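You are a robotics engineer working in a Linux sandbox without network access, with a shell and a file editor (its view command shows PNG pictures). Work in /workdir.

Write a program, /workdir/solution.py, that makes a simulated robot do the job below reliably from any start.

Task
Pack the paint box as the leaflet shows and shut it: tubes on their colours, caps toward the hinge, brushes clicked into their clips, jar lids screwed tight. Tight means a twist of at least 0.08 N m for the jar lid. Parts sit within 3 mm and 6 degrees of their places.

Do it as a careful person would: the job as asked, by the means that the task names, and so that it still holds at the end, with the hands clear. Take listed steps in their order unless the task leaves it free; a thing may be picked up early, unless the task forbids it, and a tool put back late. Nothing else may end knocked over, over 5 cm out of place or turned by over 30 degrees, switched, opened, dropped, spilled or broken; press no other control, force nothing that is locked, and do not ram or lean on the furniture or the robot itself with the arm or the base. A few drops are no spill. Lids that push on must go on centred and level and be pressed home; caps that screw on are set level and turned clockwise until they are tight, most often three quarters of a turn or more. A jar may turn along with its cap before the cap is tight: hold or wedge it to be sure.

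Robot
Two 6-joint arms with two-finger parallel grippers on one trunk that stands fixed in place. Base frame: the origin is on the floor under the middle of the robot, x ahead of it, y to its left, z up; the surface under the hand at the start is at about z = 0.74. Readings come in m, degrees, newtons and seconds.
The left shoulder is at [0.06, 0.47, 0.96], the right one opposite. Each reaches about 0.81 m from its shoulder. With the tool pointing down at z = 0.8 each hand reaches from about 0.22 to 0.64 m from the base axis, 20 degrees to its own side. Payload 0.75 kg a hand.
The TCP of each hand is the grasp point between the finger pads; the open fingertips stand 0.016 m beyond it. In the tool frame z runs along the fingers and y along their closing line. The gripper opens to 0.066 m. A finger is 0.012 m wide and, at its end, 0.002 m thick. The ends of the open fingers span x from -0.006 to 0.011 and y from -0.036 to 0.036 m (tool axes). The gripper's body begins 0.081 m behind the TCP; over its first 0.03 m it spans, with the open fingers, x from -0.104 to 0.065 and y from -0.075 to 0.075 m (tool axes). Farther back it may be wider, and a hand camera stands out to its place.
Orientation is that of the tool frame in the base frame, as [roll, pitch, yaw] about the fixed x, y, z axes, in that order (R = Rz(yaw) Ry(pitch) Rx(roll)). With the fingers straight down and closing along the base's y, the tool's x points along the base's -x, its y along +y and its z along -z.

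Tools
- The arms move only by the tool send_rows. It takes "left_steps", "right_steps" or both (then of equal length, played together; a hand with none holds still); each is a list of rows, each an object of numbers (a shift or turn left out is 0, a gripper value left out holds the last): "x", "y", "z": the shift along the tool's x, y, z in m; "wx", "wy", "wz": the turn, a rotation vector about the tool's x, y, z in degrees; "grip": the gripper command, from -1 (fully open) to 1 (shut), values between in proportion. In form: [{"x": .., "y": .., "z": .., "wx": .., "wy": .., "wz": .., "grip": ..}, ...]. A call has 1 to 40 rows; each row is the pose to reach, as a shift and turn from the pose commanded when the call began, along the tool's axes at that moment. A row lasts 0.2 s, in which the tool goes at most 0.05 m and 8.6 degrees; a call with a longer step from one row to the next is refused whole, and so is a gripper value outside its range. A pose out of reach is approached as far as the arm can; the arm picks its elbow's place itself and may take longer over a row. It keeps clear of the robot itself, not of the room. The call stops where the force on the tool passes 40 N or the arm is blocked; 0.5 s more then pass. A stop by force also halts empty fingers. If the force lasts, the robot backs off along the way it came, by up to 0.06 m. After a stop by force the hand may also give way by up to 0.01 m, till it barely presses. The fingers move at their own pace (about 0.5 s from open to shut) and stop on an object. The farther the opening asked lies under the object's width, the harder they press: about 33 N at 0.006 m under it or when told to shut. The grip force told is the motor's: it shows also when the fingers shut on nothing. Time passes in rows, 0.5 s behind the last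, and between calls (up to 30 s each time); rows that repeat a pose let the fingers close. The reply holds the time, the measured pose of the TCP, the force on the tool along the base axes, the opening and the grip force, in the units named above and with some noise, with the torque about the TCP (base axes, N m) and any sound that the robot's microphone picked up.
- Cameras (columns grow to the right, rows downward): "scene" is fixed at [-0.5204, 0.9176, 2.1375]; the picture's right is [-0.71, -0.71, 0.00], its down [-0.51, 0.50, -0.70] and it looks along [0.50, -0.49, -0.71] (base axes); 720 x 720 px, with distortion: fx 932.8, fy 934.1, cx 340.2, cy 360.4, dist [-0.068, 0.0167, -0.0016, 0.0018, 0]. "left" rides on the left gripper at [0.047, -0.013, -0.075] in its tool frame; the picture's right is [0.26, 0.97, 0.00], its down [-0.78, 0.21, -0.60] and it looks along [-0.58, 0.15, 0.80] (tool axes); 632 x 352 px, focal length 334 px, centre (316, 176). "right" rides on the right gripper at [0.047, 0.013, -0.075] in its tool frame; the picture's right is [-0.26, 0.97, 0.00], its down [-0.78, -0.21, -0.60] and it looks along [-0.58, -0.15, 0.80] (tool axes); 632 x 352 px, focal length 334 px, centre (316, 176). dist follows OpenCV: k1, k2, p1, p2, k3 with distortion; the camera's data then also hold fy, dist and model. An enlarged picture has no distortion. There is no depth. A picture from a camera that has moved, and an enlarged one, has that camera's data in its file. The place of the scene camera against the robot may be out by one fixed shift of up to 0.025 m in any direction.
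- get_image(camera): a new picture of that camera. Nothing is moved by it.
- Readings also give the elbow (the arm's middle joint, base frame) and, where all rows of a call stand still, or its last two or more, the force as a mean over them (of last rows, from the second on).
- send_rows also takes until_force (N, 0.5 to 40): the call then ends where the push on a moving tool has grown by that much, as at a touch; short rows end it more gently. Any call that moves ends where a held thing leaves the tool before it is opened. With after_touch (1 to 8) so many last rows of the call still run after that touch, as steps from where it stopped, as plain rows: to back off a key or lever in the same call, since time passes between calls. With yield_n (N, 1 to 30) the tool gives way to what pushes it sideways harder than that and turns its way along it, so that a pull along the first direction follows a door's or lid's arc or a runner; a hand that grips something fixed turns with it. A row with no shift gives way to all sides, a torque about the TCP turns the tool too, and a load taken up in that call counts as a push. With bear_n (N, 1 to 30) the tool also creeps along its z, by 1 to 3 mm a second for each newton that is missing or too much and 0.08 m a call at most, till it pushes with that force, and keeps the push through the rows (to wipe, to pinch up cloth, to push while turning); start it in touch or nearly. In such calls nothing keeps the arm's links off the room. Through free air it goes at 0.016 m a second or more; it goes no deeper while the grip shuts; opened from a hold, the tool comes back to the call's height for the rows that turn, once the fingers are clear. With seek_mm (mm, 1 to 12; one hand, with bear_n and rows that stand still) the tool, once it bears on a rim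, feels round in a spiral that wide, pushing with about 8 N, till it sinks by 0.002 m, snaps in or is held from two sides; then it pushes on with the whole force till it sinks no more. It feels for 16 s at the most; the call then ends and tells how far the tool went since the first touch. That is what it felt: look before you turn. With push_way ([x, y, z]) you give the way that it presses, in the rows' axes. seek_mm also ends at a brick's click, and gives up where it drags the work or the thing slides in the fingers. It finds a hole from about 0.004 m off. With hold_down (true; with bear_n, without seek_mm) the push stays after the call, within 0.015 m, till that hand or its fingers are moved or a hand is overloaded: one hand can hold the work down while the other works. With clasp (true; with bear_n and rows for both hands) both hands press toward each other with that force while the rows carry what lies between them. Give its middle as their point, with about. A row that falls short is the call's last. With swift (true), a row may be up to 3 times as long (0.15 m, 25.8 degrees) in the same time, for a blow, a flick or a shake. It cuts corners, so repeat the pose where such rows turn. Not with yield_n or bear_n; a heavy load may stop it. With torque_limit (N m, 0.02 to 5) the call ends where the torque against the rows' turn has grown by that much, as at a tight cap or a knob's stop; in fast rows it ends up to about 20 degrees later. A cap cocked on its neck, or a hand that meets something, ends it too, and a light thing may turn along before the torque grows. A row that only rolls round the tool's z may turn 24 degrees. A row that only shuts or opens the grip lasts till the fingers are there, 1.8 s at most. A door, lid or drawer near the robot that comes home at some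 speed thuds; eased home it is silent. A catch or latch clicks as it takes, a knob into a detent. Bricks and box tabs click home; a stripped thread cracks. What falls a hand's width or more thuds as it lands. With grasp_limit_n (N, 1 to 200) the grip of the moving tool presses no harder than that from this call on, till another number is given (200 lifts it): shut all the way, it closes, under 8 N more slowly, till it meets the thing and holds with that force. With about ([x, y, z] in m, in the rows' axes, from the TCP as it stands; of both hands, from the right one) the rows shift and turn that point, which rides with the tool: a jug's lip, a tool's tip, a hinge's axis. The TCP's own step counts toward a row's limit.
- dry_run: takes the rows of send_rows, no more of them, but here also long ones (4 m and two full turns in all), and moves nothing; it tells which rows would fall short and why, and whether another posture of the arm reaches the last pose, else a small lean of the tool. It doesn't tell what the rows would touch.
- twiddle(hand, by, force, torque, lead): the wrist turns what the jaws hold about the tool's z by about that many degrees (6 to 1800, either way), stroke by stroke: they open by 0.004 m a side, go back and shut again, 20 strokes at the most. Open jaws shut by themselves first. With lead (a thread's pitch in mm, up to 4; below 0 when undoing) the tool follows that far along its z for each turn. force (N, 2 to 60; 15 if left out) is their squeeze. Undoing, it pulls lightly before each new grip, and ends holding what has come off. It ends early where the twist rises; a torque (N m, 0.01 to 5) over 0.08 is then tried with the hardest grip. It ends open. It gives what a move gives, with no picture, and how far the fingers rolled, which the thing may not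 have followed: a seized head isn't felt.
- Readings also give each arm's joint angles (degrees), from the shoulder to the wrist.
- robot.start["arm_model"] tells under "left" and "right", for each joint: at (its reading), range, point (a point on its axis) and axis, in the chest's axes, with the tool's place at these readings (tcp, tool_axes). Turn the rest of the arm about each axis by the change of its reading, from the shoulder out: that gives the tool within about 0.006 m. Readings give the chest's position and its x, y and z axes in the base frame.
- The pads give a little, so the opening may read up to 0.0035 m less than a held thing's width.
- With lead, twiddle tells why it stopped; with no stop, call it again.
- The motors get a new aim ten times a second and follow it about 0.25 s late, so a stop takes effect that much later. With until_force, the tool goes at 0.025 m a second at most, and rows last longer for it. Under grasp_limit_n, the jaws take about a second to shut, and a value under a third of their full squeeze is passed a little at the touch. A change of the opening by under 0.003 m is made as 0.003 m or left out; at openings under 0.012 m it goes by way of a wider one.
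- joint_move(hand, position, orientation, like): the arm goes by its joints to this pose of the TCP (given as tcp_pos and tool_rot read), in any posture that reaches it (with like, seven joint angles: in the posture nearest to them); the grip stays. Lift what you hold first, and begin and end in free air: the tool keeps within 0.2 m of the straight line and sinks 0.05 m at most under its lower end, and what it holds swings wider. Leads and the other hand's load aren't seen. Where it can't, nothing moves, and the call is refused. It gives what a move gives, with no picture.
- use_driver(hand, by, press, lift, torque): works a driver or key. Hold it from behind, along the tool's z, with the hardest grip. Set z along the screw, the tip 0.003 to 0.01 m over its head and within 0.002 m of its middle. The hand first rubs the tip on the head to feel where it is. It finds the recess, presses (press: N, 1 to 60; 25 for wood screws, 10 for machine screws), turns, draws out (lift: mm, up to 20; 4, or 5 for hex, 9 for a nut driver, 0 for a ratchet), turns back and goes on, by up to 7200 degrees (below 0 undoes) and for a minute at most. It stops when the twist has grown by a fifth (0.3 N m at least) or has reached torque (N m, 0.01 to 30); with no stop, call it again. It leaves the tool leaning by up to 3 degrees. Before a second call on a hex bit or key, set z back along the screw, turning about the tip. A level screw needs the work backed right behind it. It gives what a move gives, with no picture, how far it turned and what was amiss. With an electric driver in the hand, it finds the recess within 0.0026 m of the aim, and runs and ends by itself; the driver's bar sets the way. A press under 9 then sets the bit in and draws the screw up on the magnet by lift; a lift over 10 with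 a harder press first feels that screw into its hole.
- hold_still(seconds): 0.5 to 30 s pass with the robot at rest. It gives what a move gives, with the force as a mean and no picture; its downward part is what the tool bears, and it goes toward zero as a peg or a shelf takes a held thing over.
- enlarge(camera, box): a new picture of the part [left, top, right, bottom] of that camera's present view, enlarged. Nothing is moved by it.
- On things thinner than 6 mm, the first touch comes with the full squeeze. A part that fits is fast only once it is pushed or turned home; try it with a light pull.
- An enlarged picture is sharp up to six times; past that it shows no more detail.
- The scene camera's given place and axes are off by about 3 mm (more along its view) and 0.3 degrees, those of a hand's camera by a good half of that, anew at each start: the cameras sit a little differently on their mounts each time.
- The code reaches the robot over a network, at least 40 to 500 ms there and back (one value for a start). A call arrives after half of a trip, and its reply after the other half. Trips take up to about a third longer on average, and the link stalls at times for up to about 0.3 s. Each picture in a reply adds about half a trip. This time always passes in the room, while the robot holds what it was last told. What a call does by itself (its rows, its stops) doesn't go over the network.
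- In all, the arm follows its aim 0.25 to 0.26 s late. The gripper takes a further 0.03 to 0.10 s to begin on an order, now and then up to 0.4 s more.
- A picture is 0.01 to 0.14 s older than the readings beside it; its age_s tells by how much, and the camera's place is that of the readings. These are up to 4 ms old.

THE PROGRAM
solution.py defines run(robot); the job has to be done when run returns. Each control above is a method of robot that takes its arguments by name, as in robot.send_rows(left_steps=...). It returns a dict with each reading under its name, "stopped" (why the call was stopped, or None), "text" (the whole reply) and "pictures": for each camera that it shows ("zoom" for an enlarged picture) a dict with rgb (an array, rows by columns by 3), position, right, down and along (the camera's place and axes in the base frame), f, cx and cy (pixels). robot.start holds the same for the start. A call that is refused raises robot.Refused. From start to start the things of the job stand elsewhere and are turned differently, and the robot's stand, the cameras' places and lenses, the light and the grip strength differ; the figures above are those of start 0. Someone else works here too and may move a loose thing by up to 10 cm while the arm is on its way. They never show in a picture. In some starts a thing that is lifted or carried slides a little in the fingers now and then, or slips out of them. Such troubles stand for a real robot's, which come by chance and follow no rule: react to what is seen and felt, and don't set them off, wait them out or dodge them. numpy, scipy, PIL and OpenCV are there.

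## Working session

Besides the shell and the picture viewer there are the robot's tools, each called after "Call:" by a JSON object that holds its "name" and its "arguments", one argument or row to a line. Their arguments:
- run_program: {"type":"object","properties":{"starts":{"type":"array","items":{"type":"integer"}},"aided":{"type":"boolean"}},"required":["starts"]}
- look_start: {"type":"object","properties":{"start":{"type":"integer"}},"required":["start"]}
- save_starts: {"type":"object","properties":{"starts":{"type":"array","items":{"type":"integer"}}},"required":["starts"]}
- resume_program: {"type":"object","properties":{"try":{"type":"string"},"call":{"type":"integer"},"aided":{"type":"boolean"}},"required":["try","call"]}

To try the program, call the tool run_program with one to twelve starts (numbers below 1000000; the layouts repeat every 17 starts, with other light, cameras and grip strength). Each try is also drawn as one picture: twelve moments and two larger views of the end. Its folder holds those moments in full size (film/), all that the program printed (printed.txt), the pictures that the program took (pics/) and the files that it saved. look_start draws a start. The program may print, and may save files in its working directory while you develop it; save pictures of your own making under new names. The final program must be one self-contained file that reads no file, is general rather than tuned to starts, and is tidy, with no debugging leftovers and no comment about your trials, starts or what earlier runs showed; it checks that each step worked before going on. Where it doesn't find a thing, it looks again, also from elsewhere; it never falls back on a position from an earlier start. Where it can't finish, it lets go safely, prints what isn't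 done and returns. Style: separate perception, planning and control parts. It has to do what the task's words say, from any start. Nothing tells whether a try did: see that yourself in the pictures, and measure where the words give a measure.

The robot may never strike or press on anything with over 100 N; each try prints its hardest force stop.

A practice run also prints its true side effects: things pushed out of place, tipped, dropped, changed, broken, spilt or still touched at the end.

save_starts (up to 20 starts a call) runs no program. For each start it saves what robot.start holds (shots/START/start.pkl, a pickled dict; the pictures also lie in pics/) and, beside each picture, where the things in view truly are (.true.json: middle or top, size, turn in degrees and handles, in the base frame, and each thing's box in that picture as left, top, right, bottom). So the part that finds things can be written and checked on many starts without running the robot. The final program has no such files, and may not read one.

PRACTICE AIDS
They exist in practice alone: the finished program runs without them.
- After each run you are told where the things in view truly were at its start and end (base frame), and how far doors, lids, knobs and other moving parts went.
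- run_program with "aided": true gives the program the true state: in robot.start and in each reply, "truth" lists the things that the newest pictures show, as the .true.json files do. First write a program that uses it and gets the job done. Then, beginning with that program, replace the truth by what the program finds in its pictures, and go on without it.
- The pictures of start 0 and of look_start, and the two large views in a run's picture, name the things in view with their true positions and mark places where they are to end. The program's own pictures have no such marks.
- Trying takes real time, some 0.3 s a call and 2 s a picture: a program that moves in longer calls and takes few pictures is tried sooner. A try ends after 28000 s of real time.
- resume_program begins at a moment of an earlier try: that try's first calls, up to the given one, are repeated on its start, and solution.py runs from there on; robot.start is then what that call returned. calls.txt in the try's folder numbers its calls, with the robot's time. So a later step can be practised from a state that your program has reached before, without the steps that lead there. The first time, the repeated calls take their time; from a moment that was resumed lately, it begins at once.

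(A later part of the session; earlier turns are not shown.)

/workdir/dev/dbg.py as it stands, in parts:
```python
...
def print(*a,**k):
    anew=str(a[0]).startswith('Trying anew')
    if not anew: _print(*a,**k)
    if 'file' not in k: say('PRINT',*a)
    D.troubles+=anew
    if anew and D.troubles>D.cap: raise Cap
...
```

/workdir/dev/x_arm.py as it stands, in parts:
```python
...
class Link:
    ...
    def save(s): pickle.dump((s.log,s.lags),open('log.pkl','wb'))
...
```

```bash
cd /workdir; for s in 97 99 108; do echo == $s; ls runs/058_start$s/pics/*.png | tail -22 | xargs -n1 basename | tr '\n' ' '; echo; ls runs/058_start$s/film; tail -60 runs/058_start$s/calls.txt | cut -c1-150; done
```

```text
== 97
610_right.png 615_zoom.png 616_right.png 620_right.png 626_right.png 634_right.png 637_right.png 639_right.png 652_right.png 654_right.png 668_right.png 672_right.png 689_right.png 690_zoom.png 692_right.png 695_right.png 697_zoom.png 699_left.png 701_zoom.png 723_zoom.png 724_zoom.png 737_zoom.png 
00_0s.png
01_56s.png
02_109s.png
03_202s.png
04_296s.png
05_410s.png
06_511s.png
07_701s.png
08_966s.png
09_1191s.png
10_1394s.png
11_1563s.png
623 1432.5 s send_rows
624 1435.3 s send_rows
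625 1438.0 s send_rows
626 1440.6 s send_rows
627 1441.9 s send_rows
628 1443.4 s send_rows
629 1445.0 s send_rows
630 1446.5 s send_rows
631 1448.0 s send_rows
632 1449.3 s send_rows
633 1450.8 s send_rows
634 1453.4 s send_rows
635 1454.5 s joint_move
636 1455.0 s get_image
637 1455.7 s enlarge
638 1460.2 s send_rows
639 1460.6 s get_image
640 1471.0 s send_rows
641 1471.5 s get_image
642 1478.8 s send_rows
643 1479.3 s enlarge
644 1485.0 s send_rows
645 1485.4 s get_image
646 1490.6 s send_rows
647 1491.0 s enlarge
648 1493.2 s send_rows
649 1495.1 s send_rows
650 1496.7 s send_rows
651 1498.4 s send_rows
652 1500.3 s send_rows
653 1502.2 s send_rows
654 1504.2 s send_rows
655 1506.3 s send_rows
656 1508.4 s send_rows
657 1510.6 s send_rows
658 1512.3 s send_rows
659 1513.8 s send_rows
660 1515.1 s send_rows
661 1516.5 s send_rows
662 1517.8 s send_rows
663 1519.1 s send_rows
664 1520.5 s send_rows
665 1521.8 s send_rows
666 1523.7 s send_rows
667 1525.8 s send_rows
668 1529.8 s send_rows
669 1530.2 s enlarge
670 1531.4 s enlarge
671 1540.0 s send_rows
672 1541.6 s send_rows
673 1542.9 s send_rows
674 1544.2 s send_rows
675 1545.9 s send_rows
676 1547.7 s send_rows
677 1549.4 s send_rows
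678 1551.1 s send_rows
679 1552.8 s send_rows
680 1555.2 s send_rows
681 1562.2 s send_rows
682 1562.6 s enlarge
== 99
850_right.png 854_right.png 861_right.png 864_right.png 866_right.png 880_right.png 882_right.png 895_right.png 899_right.png 918_right.png 919_zoom.png 922_right.png 924_right.png 926_zoom.png 928_left.png 930_left.png 932_zoom.png 955_zoom.png 957_left.png 958_zoom.png 970_zoom.png 972_left.png 
00_0s.png
01_49s.png
02_124s.png
03_187s.png
04_293s.png
05_419s.png
06_646s.png
07_899s.png
08_1111s.png
09_1299s.png
10_1612s.png
11_1812s.png
853 1684.4 s send_rows
854 1685.8 s send_rows
855 1687.0 s send_rows
856 1688.4 s send_rows
857 1690.8 s send_rows
858 1691.8 s joint_move
859 1692.2 s get_image
860 1692.8 s enlarge
861 1697.1 s send_rows
862 1697.4 s get_image
863 1707.8 s send_rows
864 1708.1 s get_image
865 1714.9 s send_rows
866 1715.2 s enlarge
867 1720.0 s send_rows
868 1720.3 s get_image
869 1722.8 s send_rows
870 1723.1 s get_image
871 1729.5 s send_rows
872 1729.8 s enlarge
873 1731.7 s send_rows
874 1733.3 s send_rows
875 1734.5 s send_rows
876 1736.3 s send_rows
877 1738.2 s send_rows
878 1740.0 s send_rows
879 1741.8 s send_rows
880 1743.8 s send_rows
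881 1745.8 s send_rows
882 1748.0 s send_rows
883 1749.7 s send_rows
884 1751.2 s send_rows
885 1752.3 s send_rows
886 1753.6 s send_rows
887 1754.8 s send_rows
888 1756.5 s send_rows
889 1757.7 s send_rows
890 1758.9 s send_rows
891 1760.7 s send_rows
892 1762.7 s send_rows
893 1766.8 s send_rows
894 1772.0 s send_rows
895 1772.3 s enlarge
896 1776.9 s send_rows
897 1777.2 s get_image
898 1777.8 s enlarge
899 1783.0 s send_rows
900 1784.4 s send_rows
901 1785.6 s send_rows
902 1787.2 s send_rows
903 1788.8 s send_rows
904 1790.4 s send_rows
905 1792.0 s send_rows
906 1793.6 s send_rows
907 1795.8 s send_rows
908 1802.5 s send_rows
909 1802.8 s enlarge
910 1807.4 s send_rows
911 1807.7 s get_image
912 1812.2 s send_rows
== 108
879_right.png 899_right.png 902_right.png 906_right.png 911_zoom.png 912_right.png 914_right.png 921_right.png 924_right.png 926_right.png 940_right.png 942_right.png 955_right.png 957_right.png 974_right.png 975_zoom.png 977_right.png 980_right.png 983_left.png 985_zoom.png 987_left.png 989_zoom.png 
00_0s.png
01_58s.png
02_132s.png
03_212s.png
04_294s.png
05_411s.png
06_647s.png
07_888s.png
08_1093s.png
09_1278s.png
10_1572s.png
11_1755s.png
906 1636.4 s send_rows
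907 1638.8 s send_rows
908 1639.8 s send_rows
909 1641.0 s send_rows
910 1642.2 s send_rows
911 1643.4 s send_rows
912 1644.5 s send_rows
913 1645.5 s send_rows
914 1646.7 s send_rows
915 1648.9 s send_rows
916 1649.8 s joint_move
917 1649.8 s get_image
918 1650.2 s enlarge
919 1654.5 s send_rows
920 1654.6 s get_image
921 1665.0 s send_rows
922 1665.1 s get_image
923 1671.8 s send_rows
924 1677.4 s send_rows
925 1677.5 s get_image
926 1684.6 s send_rows
927 1684.7 s enlarge
928 1691.4 s send_rows
929 1691.5 s get_image
930 1696.3 s send_rows
931 1696.4 s enlarge
932 1698.0 s send_rows
933 1699.4 s send_rows
934 1700.4 s send_rows
935 1701.8 s send_rows
936 1703.4 s send_rows
937 1705.0 s send_rows
938 1706.6 s send_rows
939 1708.4 s send_rows
940 1710.2 s send_rows
941 1712.2 s send_rows
942 1713.6 s send_rows
943 1714.8 s send_rows
944 1715.8 s send_rows
945 1716.8 s send_rows
946 1717.8 s send_rows
947 1718.7 s send_rows
948 1719.7 s send_rows
949 1720.7 s send_rows
950 1722.3 s send_rows
951 1724.1 s send_rows
952 1728.1 s send_rows
953 1728.2 s enlarge
954 1728.8 s enlarge
955 1737.1 s send_rows
956 1738.3 s send_rows
957 1739.3 s send_rows
958 1740.7 s send_rows
959 1742.0 s send_rows
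960 1743.4 s send_rows
961 1744.8 s send_rows
962 1746.2 s send_rows
963 1748.2 s send_rows
964 1754.7 s send_rows
965 1754.8 s enlarge
```

```bash
cd /workdir; ls src dev; wc -l src/*.py; grep -n "^def \|^class \|    def " solution.py | tail -90
```

```text
dev:
base.py
big.py
dbg.py
e1.py
e2.py
e3.py
e4.py
e5.py
e6.py
ed.py
fingerfit.py
fitbox.py
kfit.py
lagfit.py
lay.py
lib0.py
lint.py
meas.py
mk.sh
mont.py
p1.py
p2.py
p3.py
p4.py
pics.py
plot.py
plotlay.py
r0.py
r1.py
r2.py
r3.py
r40.py
replay.py
res.py
seg.sh
short.py
show.py
sum.py
t1.py
t10.py
t11.py
t12.py
t13.py
t14.py
t15.py
t16.py
t17.py
t18.py
t19.py
t2.py
t20.py
t21.py
t22.py
t23.py
t24.py
t25.py
t26.py
t3.py
t30.py
t31.py
t32.py
t33.py
t34.py
t35.py
t36.py
t37.py
t38.py
t39.py
t4.py
t40.py
t41.py
t42.py
t43.py
t44.py
t45.py
t46.py
t47.py
t48.py
t49.py
t5.py
t50.py
t51.py
t6.py
t7.py
t8.py
t9.py
t_search.py
util.py
x1.py
x2.py
x3.py
x4.py
x5.py
x_arm.py
x_plan.py

src:
00_geometry.py
10_shapes.py
20_vision.py
25_things.py
30_world.py
40_plan.py
45_ways.py
50_control.py
60_job.py
   187 src/00_geometry.py
   213 src/10_shapes.py
   288 src/20_vision.py
   151 src/25_things.py
   608 src/30_world.py
   136 src/40_plan.py
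   534 src/45_ways.py
   265 src/50_control.py
   720 src/60_job.py
  3102 total
2158:class Lag:
2161:    def __init__(self):
2167:    def terms(self, joints):
2173:    def at(self, joints):
2176:    def by_gravity(self, joints):
2179:    def learn(self, joints, lag, which):
2188:class Arm:
2193:    def __init__(self, link, side, calibration):
2200:    def joints(self):
2204:    def tool(self):
2208:    def opening(self):
2212:    def holds(self):
2215:    def height_over(self, tool):
2218:    def rows_to(self, aims, unwound=False):
2227:    def send(self, aims, opening=None, expect_stop=False, **options):
2244:    def set_aim(self):
2253:    def aims_between(self, first, last, step):
2263:    def follow(self, path, opening=None, step=38, free=True, **options):
2280:    def is_astray(self):
2284:    def move(self, *tools, step=20, **options):
2295:    def settle(self, tool, within=0.8, tries=3):
2302:    def feel_way(self, tool, distance):
2309:    def grip(self, opening, force=None):
2312:    def release(self, play):
2315:    def sag_for(self, force):
2322:    def shift_aim(self, joints, rows=3, **options):
2328:    def press(self, forces, done):
2340:    def lean(self, force):
2345:    def spin(self, angle, **options):
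2350:    def twist(self, last_spin, torque, stride):
2352:        def resists(angle, **options):
2373:    def can_reach(self, tool, with_margin):
2394:class Worker:
2397:    def __init__(self, robot):
2405:    def choose_parking(self, side):
2411:    def way_to(self, arm, tool, opening):
2419:    def travel(self, arm, tool, opening=None):
2437:    def park(self, *arms):
2442:    def find_box(self, side=None):
2450:    def look_at(self, points, distance, sides=SIDES, used=None):
2468:    def box_points(self):
2471:    def first_sight(self):
2483:    def calibrate_mount(self, side):
2491:    def get_ready(self):
2513:    def survey(self, wanted, views=8):
2537:    def locate(self, thing):
2559:    def look_round(self, thing):
2570:    def hover(self, arm, tool, opening=None):
2581:    def fix_box(self):
2588:class Handler(Worker):
2591:    def first_within_reach(self, ways, frame, skip):
2603:    def come_in(self, arm, thing, grasp, frame_of=lambda world, thing: thing.pose):
2623:    def take(self, way):
2639:    def look_past_load(self, arm, at_box=True):
2651:    def let_go(self, arm):
2659:    def draw_back(self, arm, thing):
2669:    def set_down(self, arm, goal):
2677:    def set_aside(self, thing, box_poses, skip=0):
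2688:    def bring_box(self, skip=0):
2709:    def move_box(self, way):
2719:    def locate_lost(self):
2728:    def drag(self, way):
2764:    def withdraw(self, arm):
2775:    def recover(self):
2791:    def leave_load(self, arm):
2797:    def place_for_load(self, arm):
2807:class Packer(Handler):
2810:    def attempt(self, step, *arguments, tries=6):
2828:    def pack(self, thing, _):
2854:    def insert(self, arm, seat):
2881:    def lower(self, arm, tool):
2891:    def tip_in(self, arm, tool):
2906:    def press_on(self, arm, tool, heights):
2916:    def poise(self, point, yaws, *skipped):
2930:    def click_in(self, brush, clicked):
2938:    def flatten(self, tube):
2956:    def centre(self, tube, side, grasp):
2972:    def unseated(self, parts, looks):
2986:    def screw(self, lid, count):
3014:    def inspect(self, _):
3022:    def shut(self, _):
3038:    def is_open(self):
3046:    def ease_down(self, side, choice):
3052:    def do_job(self):
3071:    def begin(self, _):
3076:    def stand_down(self):
3088:class Listener:
3091:    def __init__(self, link, word):
3094:    def __call__(self):
3098:def run(robot):
```

```bash
cd /workdir; sed -n 2800,3102p solution.py
```

```text
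        if footprint_distance(OPEN_BOX, world.box.pose, apply(arm.origin, thing.shape.corners)[:, :2]).min() > 5:
            return arm.origin
        grasp = Grasp(inverse(arm.held), arm.width, arm.width, 0)
        way = next(ways_aside(world, thing, [world.box.pose], [(arm.side, grasp)]), None)
        return free_poses(world, thing, [arm.side], [world.box.pose])[0] if way is None else way.goal


class Packer(Handler):
    """The steps of the leaflet."""

    def attempt(self, step, *arguments, tries=6):
        """Repeats a step, with a recovery after each trouble, till it tells that it has worked."""
        for count in range(tries):
            if self.link.readings["time"] > PATIENCE:
                break
            try:
                if any(arm.load for arm in self.arms.values()):
                    self.recover()
                if step(*arguments, count):
                    return True
            except Exception as trouble:
                print(f"Trying anew: {trouble}.")
                for _ in range(3):
                        self.recover()
                        break
        return False

    def pack(self, thing, _):
        """Takes a thing to its seat, by way of a better spot on the table if no grasp suits both ends;
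        failing that, the box is drawn toward it. A tube that is in its slot already is set right there."""
        world, skip, thing.tries = self.world, SKIPS[thing.tries % len(SKIPS)], thing.tries + 1
        self.bring_box(skip)
        self.locate(thing)
        if thing.kind == "brush" or not in_seat(thing):
            ways = () if is_cocked(thing) else ways_to_seat(world, thing)
            if comes_right_by_pressing(thing) and thing.tries % 3:
                self.flatten(thing)
            elif lies_flat_in_slot(thing) and thing.tries % 4 and (hold := next(cap_holds(world, thing), None)):
                self.centre(thing, *hold)
            elif way := self.first_within_reach(ways, world.box.pose, skip):
                self.take(way)
                self.insert(self.arms[way.side], way.goal)
            elif self.set_aside(thing, [world.box.pose], skip):
                return False
            elif in_slot(thing):
                self.flatten(thing)
            else:
                self.move_box(plan_drag(world, paths_toward(world, thing), self.setbacks)[0])
                return False
        if thing.kind != "brush":
            thing.packed = in_seat(thing) or not self.unseated([thing], 2)
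        return thing.packed

    def insert(self, arm, seat):
        """Lines the held thing up over its seat by looks, lowers it in, and lets go. A brush has to click.
        Between tries a lid is lifted only so far that its jar, if it comes along, stays in the pocket."""
        thing, manner, clicked = arm.load, MANNERS[arm.load.kind], Listener(self.link, "snap")
        lower = self.tip_in if thing.kind in POCKETED else self.lower
        if thing.kind == "lid":
            lower = functools.partial(self.press_on, heights=[])
        self.hover(arm, shifted(seat @ inverse(arm.held), Z * HOVER))
        for count, nudge in enumerate(NUDGES):
            for height in (manner.entry + 7, manner.entry)[count > 0:]:
                tool = self.look_past_load(arm) @ seat @ inverse(arm.held)
                tool = shifted(tool, tool[:3, :2] @ nudge * (1, 1, 0))
                arm.settle(shifted(tool, Z * height))
            if lower(arm, tool):
                break
            self.calibration.loosen_box(1, 0.3)
            arm.move(shifted(tool, Z * (manner.entry + 7 * (thing.kind != "lid"))), step=8)
        else:
            raise Trouble(f"the {thing} doesn't go in")
        self.let_go(arm)
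        try:
            self.draw_back(arm, thing)
            if thing.kind == "brush" and not clicked() and in_seat(thing):
                self.click_in(thing, clicked)
        finally:
            thing.packed = thing.kind == "brush" and clicked()

    def lower(self, arm, tool):
        """Whether the held tube or brush goes down into its seat."""
        tool = shifted(tool, Z * drop_height(arm.load, tool, arm.width))
        arm.move(tool, step=4, free=False)
        if arm.height_over(tool) > 2.9:
            return False
        if arm.load.kind == "tube":
            arm.settle(tool, within=1.1, tries=2)
        return True

    def tip_in(self, arm, tool):
        """Whether the held tin or jar goes into its pocket, one corner first."""
        above, dipped, led, deeper, righted = plan_tipping(self.world, arm.side, arm.load, arm.held, tool)
        arm.settle(above, within=1.2)
        arm.settle(dipped, within=1.2, tries=2)
        arm.move(led, step=3, free=False)
        arm.move(deeper, step=3, free=False)
        if arm.height_over(deeper) > 3.3:
            arm.move(above, step=4, free=False)
            return False
        arm.move(righted, tool, step=3, free=False)
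        if arm.height_over(tool) > 3.5:
            raise Trouble(f"the {arm.load} has turned in the fingers")
        return True

    def press_on(self, arm, tool, heights):
        """Whether the held lid sinks over its jar's neck under a light push: to the start of the thread, or well
        below where the rim has stopped it before. The more often it has stopped low, the likelier it is on already."""
        arm.move(shifted(tool, -Z * 3), step=4, free=False)
        heights.append(arm.height_over(tool))
        is_on = heights[-1] < max(0.07 * len(heights) - 0.42, min(max(heights), 4) - 2.0)
        if is_on:
            arm.lean(0)
        return is_on

    def poise(self, point, yaws, *skipped):
        """Brings shut fingertips close over a point of the box; gives the arm and the pose in which they touch it."""
        joints = {side: arm.joints for side, arm in self.arms.items()}
        side, tool = plan_touch(self.world, point, yaws, joints, *skipped)
        arm = self.arms[side]
        if self.world.cover:
            self.hover(arm, backed(tool, 40), 0)
            self.eyes.see_box(self.eyes.hand_view(side))
        else:
            self.travel(arm, self.world.box.pose @ backed(tool, 40), 0)
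        tool = self.world.box.pose @ tool
        arm.settle(shifted(tool, Z * 12), within=1.2)
        return arm, tool

    def click_in(self, brush, clicked):
        """Presses a brush that lies in its clips, with the fingertips across it so that they can't slide off."""
        arm, tool = self.poise(brush.seat[:3, 3] + Z * BRUSH_RADIUS[brush.colour], (90, 270), brush)
        arm.move(shifted(tool, -Z * 1.5), step=4, free=False)
        arm.press((6, 12, 18, 24), lambda: clicked() or not is_near(arm.tool, tool, 7, 8))
        arm.move(shifted(arm.tool, Z * 12), step=6, free=False, expect_stop=True)
        self.draw_back(arm, brush)

    def flatten(self, tube):
        """Rights a tube that lies tilted in its slot. Its flat end is tipped to the floor, which rolls it level
        and slides it toward its cap; then its round end is pressed, since the cap may have caught on the rail."""
        flat_end, round_end = (*apply(tube.in_box, -28 * Y)[:2], FLOOR + 7.5), apply(tube.seat, (0, 27, 9))
        arm, tool = self.poise(flat_end, (0, 180), tube)
        second = shifted(tool, self.world.box.pose[:3, :3] @ (round_end - flat_end))
        arm.move(tool, step=2, free=False)
        arm.move(shifted(tool, Z * 26), step=4, free=False)
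        arm.settle(shifted(second, Z * 14), within=1.2)
        arm.move(second, step=2, free=False)
        arm.press((3, 6), lambda: arm.height_over(second) < 0.5)
        is_level = arm.height_over(second) < 3.5
        self.world.put(tube, self.world.box.pose @ tube.seat, 7)
        self.draw_back(arm, tube)
        if not is_level:
            self.world.put(tube, levelled(tube.pose) @ TIPPED, 7)
            raise Trouble(f"the {tube} is wedged in its slot")

    def centre(self, tube, side, grasp):
        """Slides a tube that lies flat in its slot to the middle of it, held by its cap."""
        arm, manner = self.arms[side], MANNERS["tube"]
        self.hover(arm, backed(tube.in_box @ grasp.tool, 40), grasp.opening)
        self.eyes.see_box(self.eyes.hand_view(side))
        arm.settle(backed(tube.pose @ grasp.tool, 10))
        arm.feel_way(tube.pose @ grasp.tool, 10)
        arm.grip(0, manner.force)
        if abs(arm.opening - grasp.width) > 3.5:
            raise Trouble(f"the hand has missed the cap of the {tube}")
        seat = self.world.box.pose @ tube.seat
        arm.settle(shifted(seat @ inverse(held_as(arm.tool, tube, grasp, CAP_MIDDLE)), Z * 0.6), within=0.7)
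        arm.release(manner.parting)
        self.world.put(tube, seat, 12)
        arm.move(backed(arm.tool, BACK), step=12)

    def unseated(self, parts, looks):
        """Those of the parts that aren't seen in their seats in so many good looks; their poses are in doubt then."""
        used = {side: [] for side in SIDES}
        for _ in range(looks):
            if parts:
                points = [apply(self.world.box.pose @ part.seat, part.shape.half * grid((-1, 1), (-1, 1), (1,)))
                          for part in parts]
                view = self.look_at(np.concatenate(points), 200 if len(parts) == 1 else 250, used=used)
                if self.eyes.see_box(view):
                    parts = [part for part in parts if not self.eyes.finds_seated(view, part)]
        for part in parts:
            part.packed, part.tight, part.doubt = False, False, 15
        return parts

    def screw(self, lid, count):
        """Turns a lid on its jar, stroke by stroke, till it is down and takes the twist."""
        if count and self.unseated([lid], 3) and not self.pack(lid, count):
            return False
        for _ in range(6):
            side, grasp = plan_screwing(self.world, lid)
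            arm = self.arms[side]
            self.come_in(arm, lid, grasp, over_jar)
            if not in_seat(lid):
                raise Trouble("the lid is cocked")
            force, stride = (9, 80) if lid.strokes < 2 else (13, 26)
            arm.grip(0, force)
            if abs(arm.opening - grasp.width) > 4:
                raise Trouble("the hand has missed the lid")
            first_spin, lid.strokes = arm.joints[5], lid.strokes + 1
            resisted = arm.twist(LAST_SPIN, TWIST, stride)
            sunk = Z * THREAD_PITCH * (first_spin - arm.joints[5]) / 360
            self.world.put(lid, shifted(over_jar(self.world, lid), sunk), 5)
            arm.release(9)
            arm.move(backed(arm.tool, 45), step=10, free=False)
            arm.set_aim()
            if resisted:
                view = self.eyes.hand_view(side)
                lid.tight = self.eyes.see_box(view) and self.eyes.is_down(view, lid)
                if lid.tight:
                    break
        return lid.tight

    def inspect(self, _):
        """Looks into the box once more; what isn't seen in its seat counts as not packed."""
        world = self.world
        self.find_box()
        open_jars = [jar for jar, lid in zip(world.jars, world.lids) if not lid.packed]
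        self.unseated([part for part in world.tubes + [world.tin] + open_jars + world.lids if part.packed], 4)
        return True

    def shut(self, _):
        """Eases the box's lid down by its edge and presses it home."""
        if self.is_open():
            self.bring_box()
            self.fix_box()
            self.ease_down(*plan_shutting(self.world))
            if self.is_open():
                return False
        self.find_box()
        arm, tool = self.poise((0, -88, 61), range(0, 360, 45), *self.world.parts)
        arm.move(tool, step=8, free=False)
        arm.press((8, 16, 25), Listener(self.link, "click"))
        is_flush = abs(arm.height_over(tool)) < 6
        arm.move(backed(tool, BACK), free=False)
        return not self.is_open() and is_flush

    def is_open(self):
        self.park()
        if not self.eyes.see_cover(self.eyes.scene_view(self.world.box.pose[:3, 3], 300)):
            self.world.cover = COVER_OPEN
            if not self.eyes.see_cover(self.look_at(self.box_points(), 340)):
                raise Trouble("the box's lid is not to be seen")
        return self.world.cover > 0

    def ease_down(self, side, choice):
        arm, tools = self.arms[side], shutting_tools(np.eye(4), *choice)
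        self.hover(arm, tools[0], SHUTTING[0][2])
        for tool, (angle, _, opening, _) in zip(tools[1:], SHUTTING[1:]):
            arm.move(self.world.box.pose @ tool, opening=opening, step=14, free=angle == COVER_OPEN)

    def do_job(self):
        """Goes through the leaflet, and gives the list of what is left undone."""
        world = self.world
        if not self.attempt(self.begin, tries=3):
            return ["the box was not found, so nothing is packed"]
        for _ in range(5):
            for group in (world.tubes, world.brushes, [world.tin] + world.jars, world.lids):
                for part in group * 3:
                    if not part.packed:
                        self.attempt(self.pack, part, tries=4)
                    if part.kind == "lid" and part.packed and not part.tight:
                        self.attempt(self.screw, part, tries=3)
            self.attempt(self.inspect, tries=2)
            undone = [f"the {part} is not in its place" for part in world.parts if not part.packed]
            undone += ["a jar lid is not tight" for lid in world.lids if not lid.tight]
            if not undone:
                return [] if self.attempt(self.shut, tries=4) else ["the box is not shut"]
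        return undone + ["the box is not shut"]

    def begin(self, _):
        self.get_ready()
        self.survey(self.world.parts)
        return True

    def stand_down(self):
        """Lets go of what the hands still hold and takes them clear."""
        if any(arm.load for arm in self.arms.values()):
            with contextlib.suppress(Trouble):
                self.recover()
        for arm in self.arms.values():
            with contextlib.suppress(Trouble):
                if arm.load is not None:
                    self.leave_load(arm)
                self.park(arm)


class Listener:
    """Tells whether a sound has come since it began to listen."""

    def __init__(self, link, word):
        self.sounds, self.first, self.word = link.sounds, len(link.sounds), word

    def __call__(self):
        return any(self.word in sound for sound in self.sounds[self.first:])


def run(robot):
    packer = Packer(robot)
    undone = packer.do_job()
    packer.stand_down()
    print("Not done: " + "; ".join(undone) + "." if undone else "The paint box is packed and shut.")
```

```bash
cd /workdir; cat > dev/preshut.py <<'EOF'
import glob, sys, os, re
from PIL import Image, ImageDraw
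# for each try: the pictures taken between the last joint_move (end of screwing) and shutting
for s in range(97,109):
    d=f'runs/058_start{s}'
    ps=sorted(glob.glob(d+'/pics/*.png'), key=lambda p:int(os.path.basename(p).split('_')[0]))
    print(s, [os.path.basename(p)[:-4] for p in ps[-16:]])
EOF
python3 dev/preshut.py
```

```text
97 ['637_right', '639_right', '652_right', '654_right', '668_right', '672_right', '689_right', '690_zoom', '692_right', '695_right', '697_zoom', '699_left', '701_zoom', '723_zoom', '724_zoom', '737_zoom']
98 ['685_right', '687_right', '701_right', '703_right', '719_right', '720_zoom', '722_right', '725_right', '728_left', '731_left', '733_zoom', '735_right', '738_zoom', '760_zoom', '761_zoom', '772_zoom']
99 ['882_right', '895_right', '899_right', '918_right', '919_zoom', '922_right', '924_right', '926_zoom', '928_left', '930_left', '932_zoom', '955_zoom', '957_left', '958_zoom', '970_zoom', '972_left']
100 ['714_right', '718_right', '731_right', '734_right', '749_right', '752_right', '776_right', '777_zoom', '779_right', '783_right', '785_zoom', '787_left', '789_zoom', '811_zoom', '812_zoom', '825_zoom']
101 ['738_right', '752_right', '755_right', '769_right', '771_right', '789_right', '790_zoom', '792_right', '796_right', '799_left', '801_zoom', '803_left', '805_zoom', '827_zoom', '828_zoom', '839_zoom']
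102 ['668_right', '670_right', '685_right', '687_right', '703_right', '705_right', '730_right', '731_zoom', '734_right', '737_right', '739_zoom', '741_left', '743_zoom', '766_zoom', '767_zoom', '779_zoom']
103 ['766_right', '770_right', '786_right', '790_right', '806_right', '810_right', '828_right', '829_zoom', '831_right', '834_right', '836_zoom', '838_left', '840_zoom', '863_zoom', '864_zoom', '876_zoom']
104 ['768_right', '782_right', '784_right', '800_right', '802_right', '819_right', '820_zoom', '822_right', '824_right', '827_left', '829_zoom', '831_left', '834_zoom', '856_zoom', '857_zoom', '867_zoom']
105 ['732_right', '735_right', '748_right', '750_right', '764_right', '767_right', '786_right', '787_zoom', '789_right', '792_right', '794_zoom', '796_left', '799_zoom', '821_zoom', '822_zoom', '834_zoom']
106 ['662_right', '664_right', '678_right', '681_right', '695_right', '699_right', '719_right', '720_zoom', '722_right', '724_right', '726_zoom', '728_right', '731_zoom', '754_zoom', '755_zoom', '767_zoom']
107 ['711_right', '713_right', '726_right', '730_right', '745_right', '748_right', '765_right', '766_zoom', '768_right', '770_right', '772_zoom', '775_left', '777_zoom', '799_zoom', '800_zoom', '811_zoom']
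108 ['926_right', '940_right', '942_right', '955_right', '957_right', '974_right', '975_zoom', '977_right', '980_right', '983_left', '985_zoom', '987_left', '989_zoom', '1011_zoom', '1012_zoom', '1024_zoom']
```

```bash
cd /workdir; cat > dev/preshut.py <<'EOF'
import glob, sys, os, re
from PIL import Image, ImageDraw
pick={97:(692,695),98:(722,725),99:(922,924),100:(779,783),101:(792,796),102:(734,737),103:(831,834),104:(822,824),105:(789,792),106:(722,724),107:(768,770),108:(977,980)}
def sheet(starts,out):
    W,H=948,528
    im=Image.new('RGB',(2*W,len(starts)*H))
    for r,s in enumerate(starts):
        for c,n in enumerate(pick[s]):
            p=glob.glob(f'runs/058_start{s}/pics/{n:03d}_*.png')[0]
            a=Image.open(p).convert('RGB').resize((W,H),Image.LANCZOS)
            ImageDraw.Draw(a).text((5,5),f'{s} {os.path.basename(p)}',fill=(255,255,0))
            im.paste(a,(c*W,r*H))
    im.save(out)
sheet([97,98,99],'tmp/i1.png');sheet([100,101,102],'tmp/i2.png');sheet([103,104,105],'tmp/i3.png');sheet([106,107,108],'tmp/i4.png')
EOF
python3 dev/preshut.py
```

```text
(no output)
```

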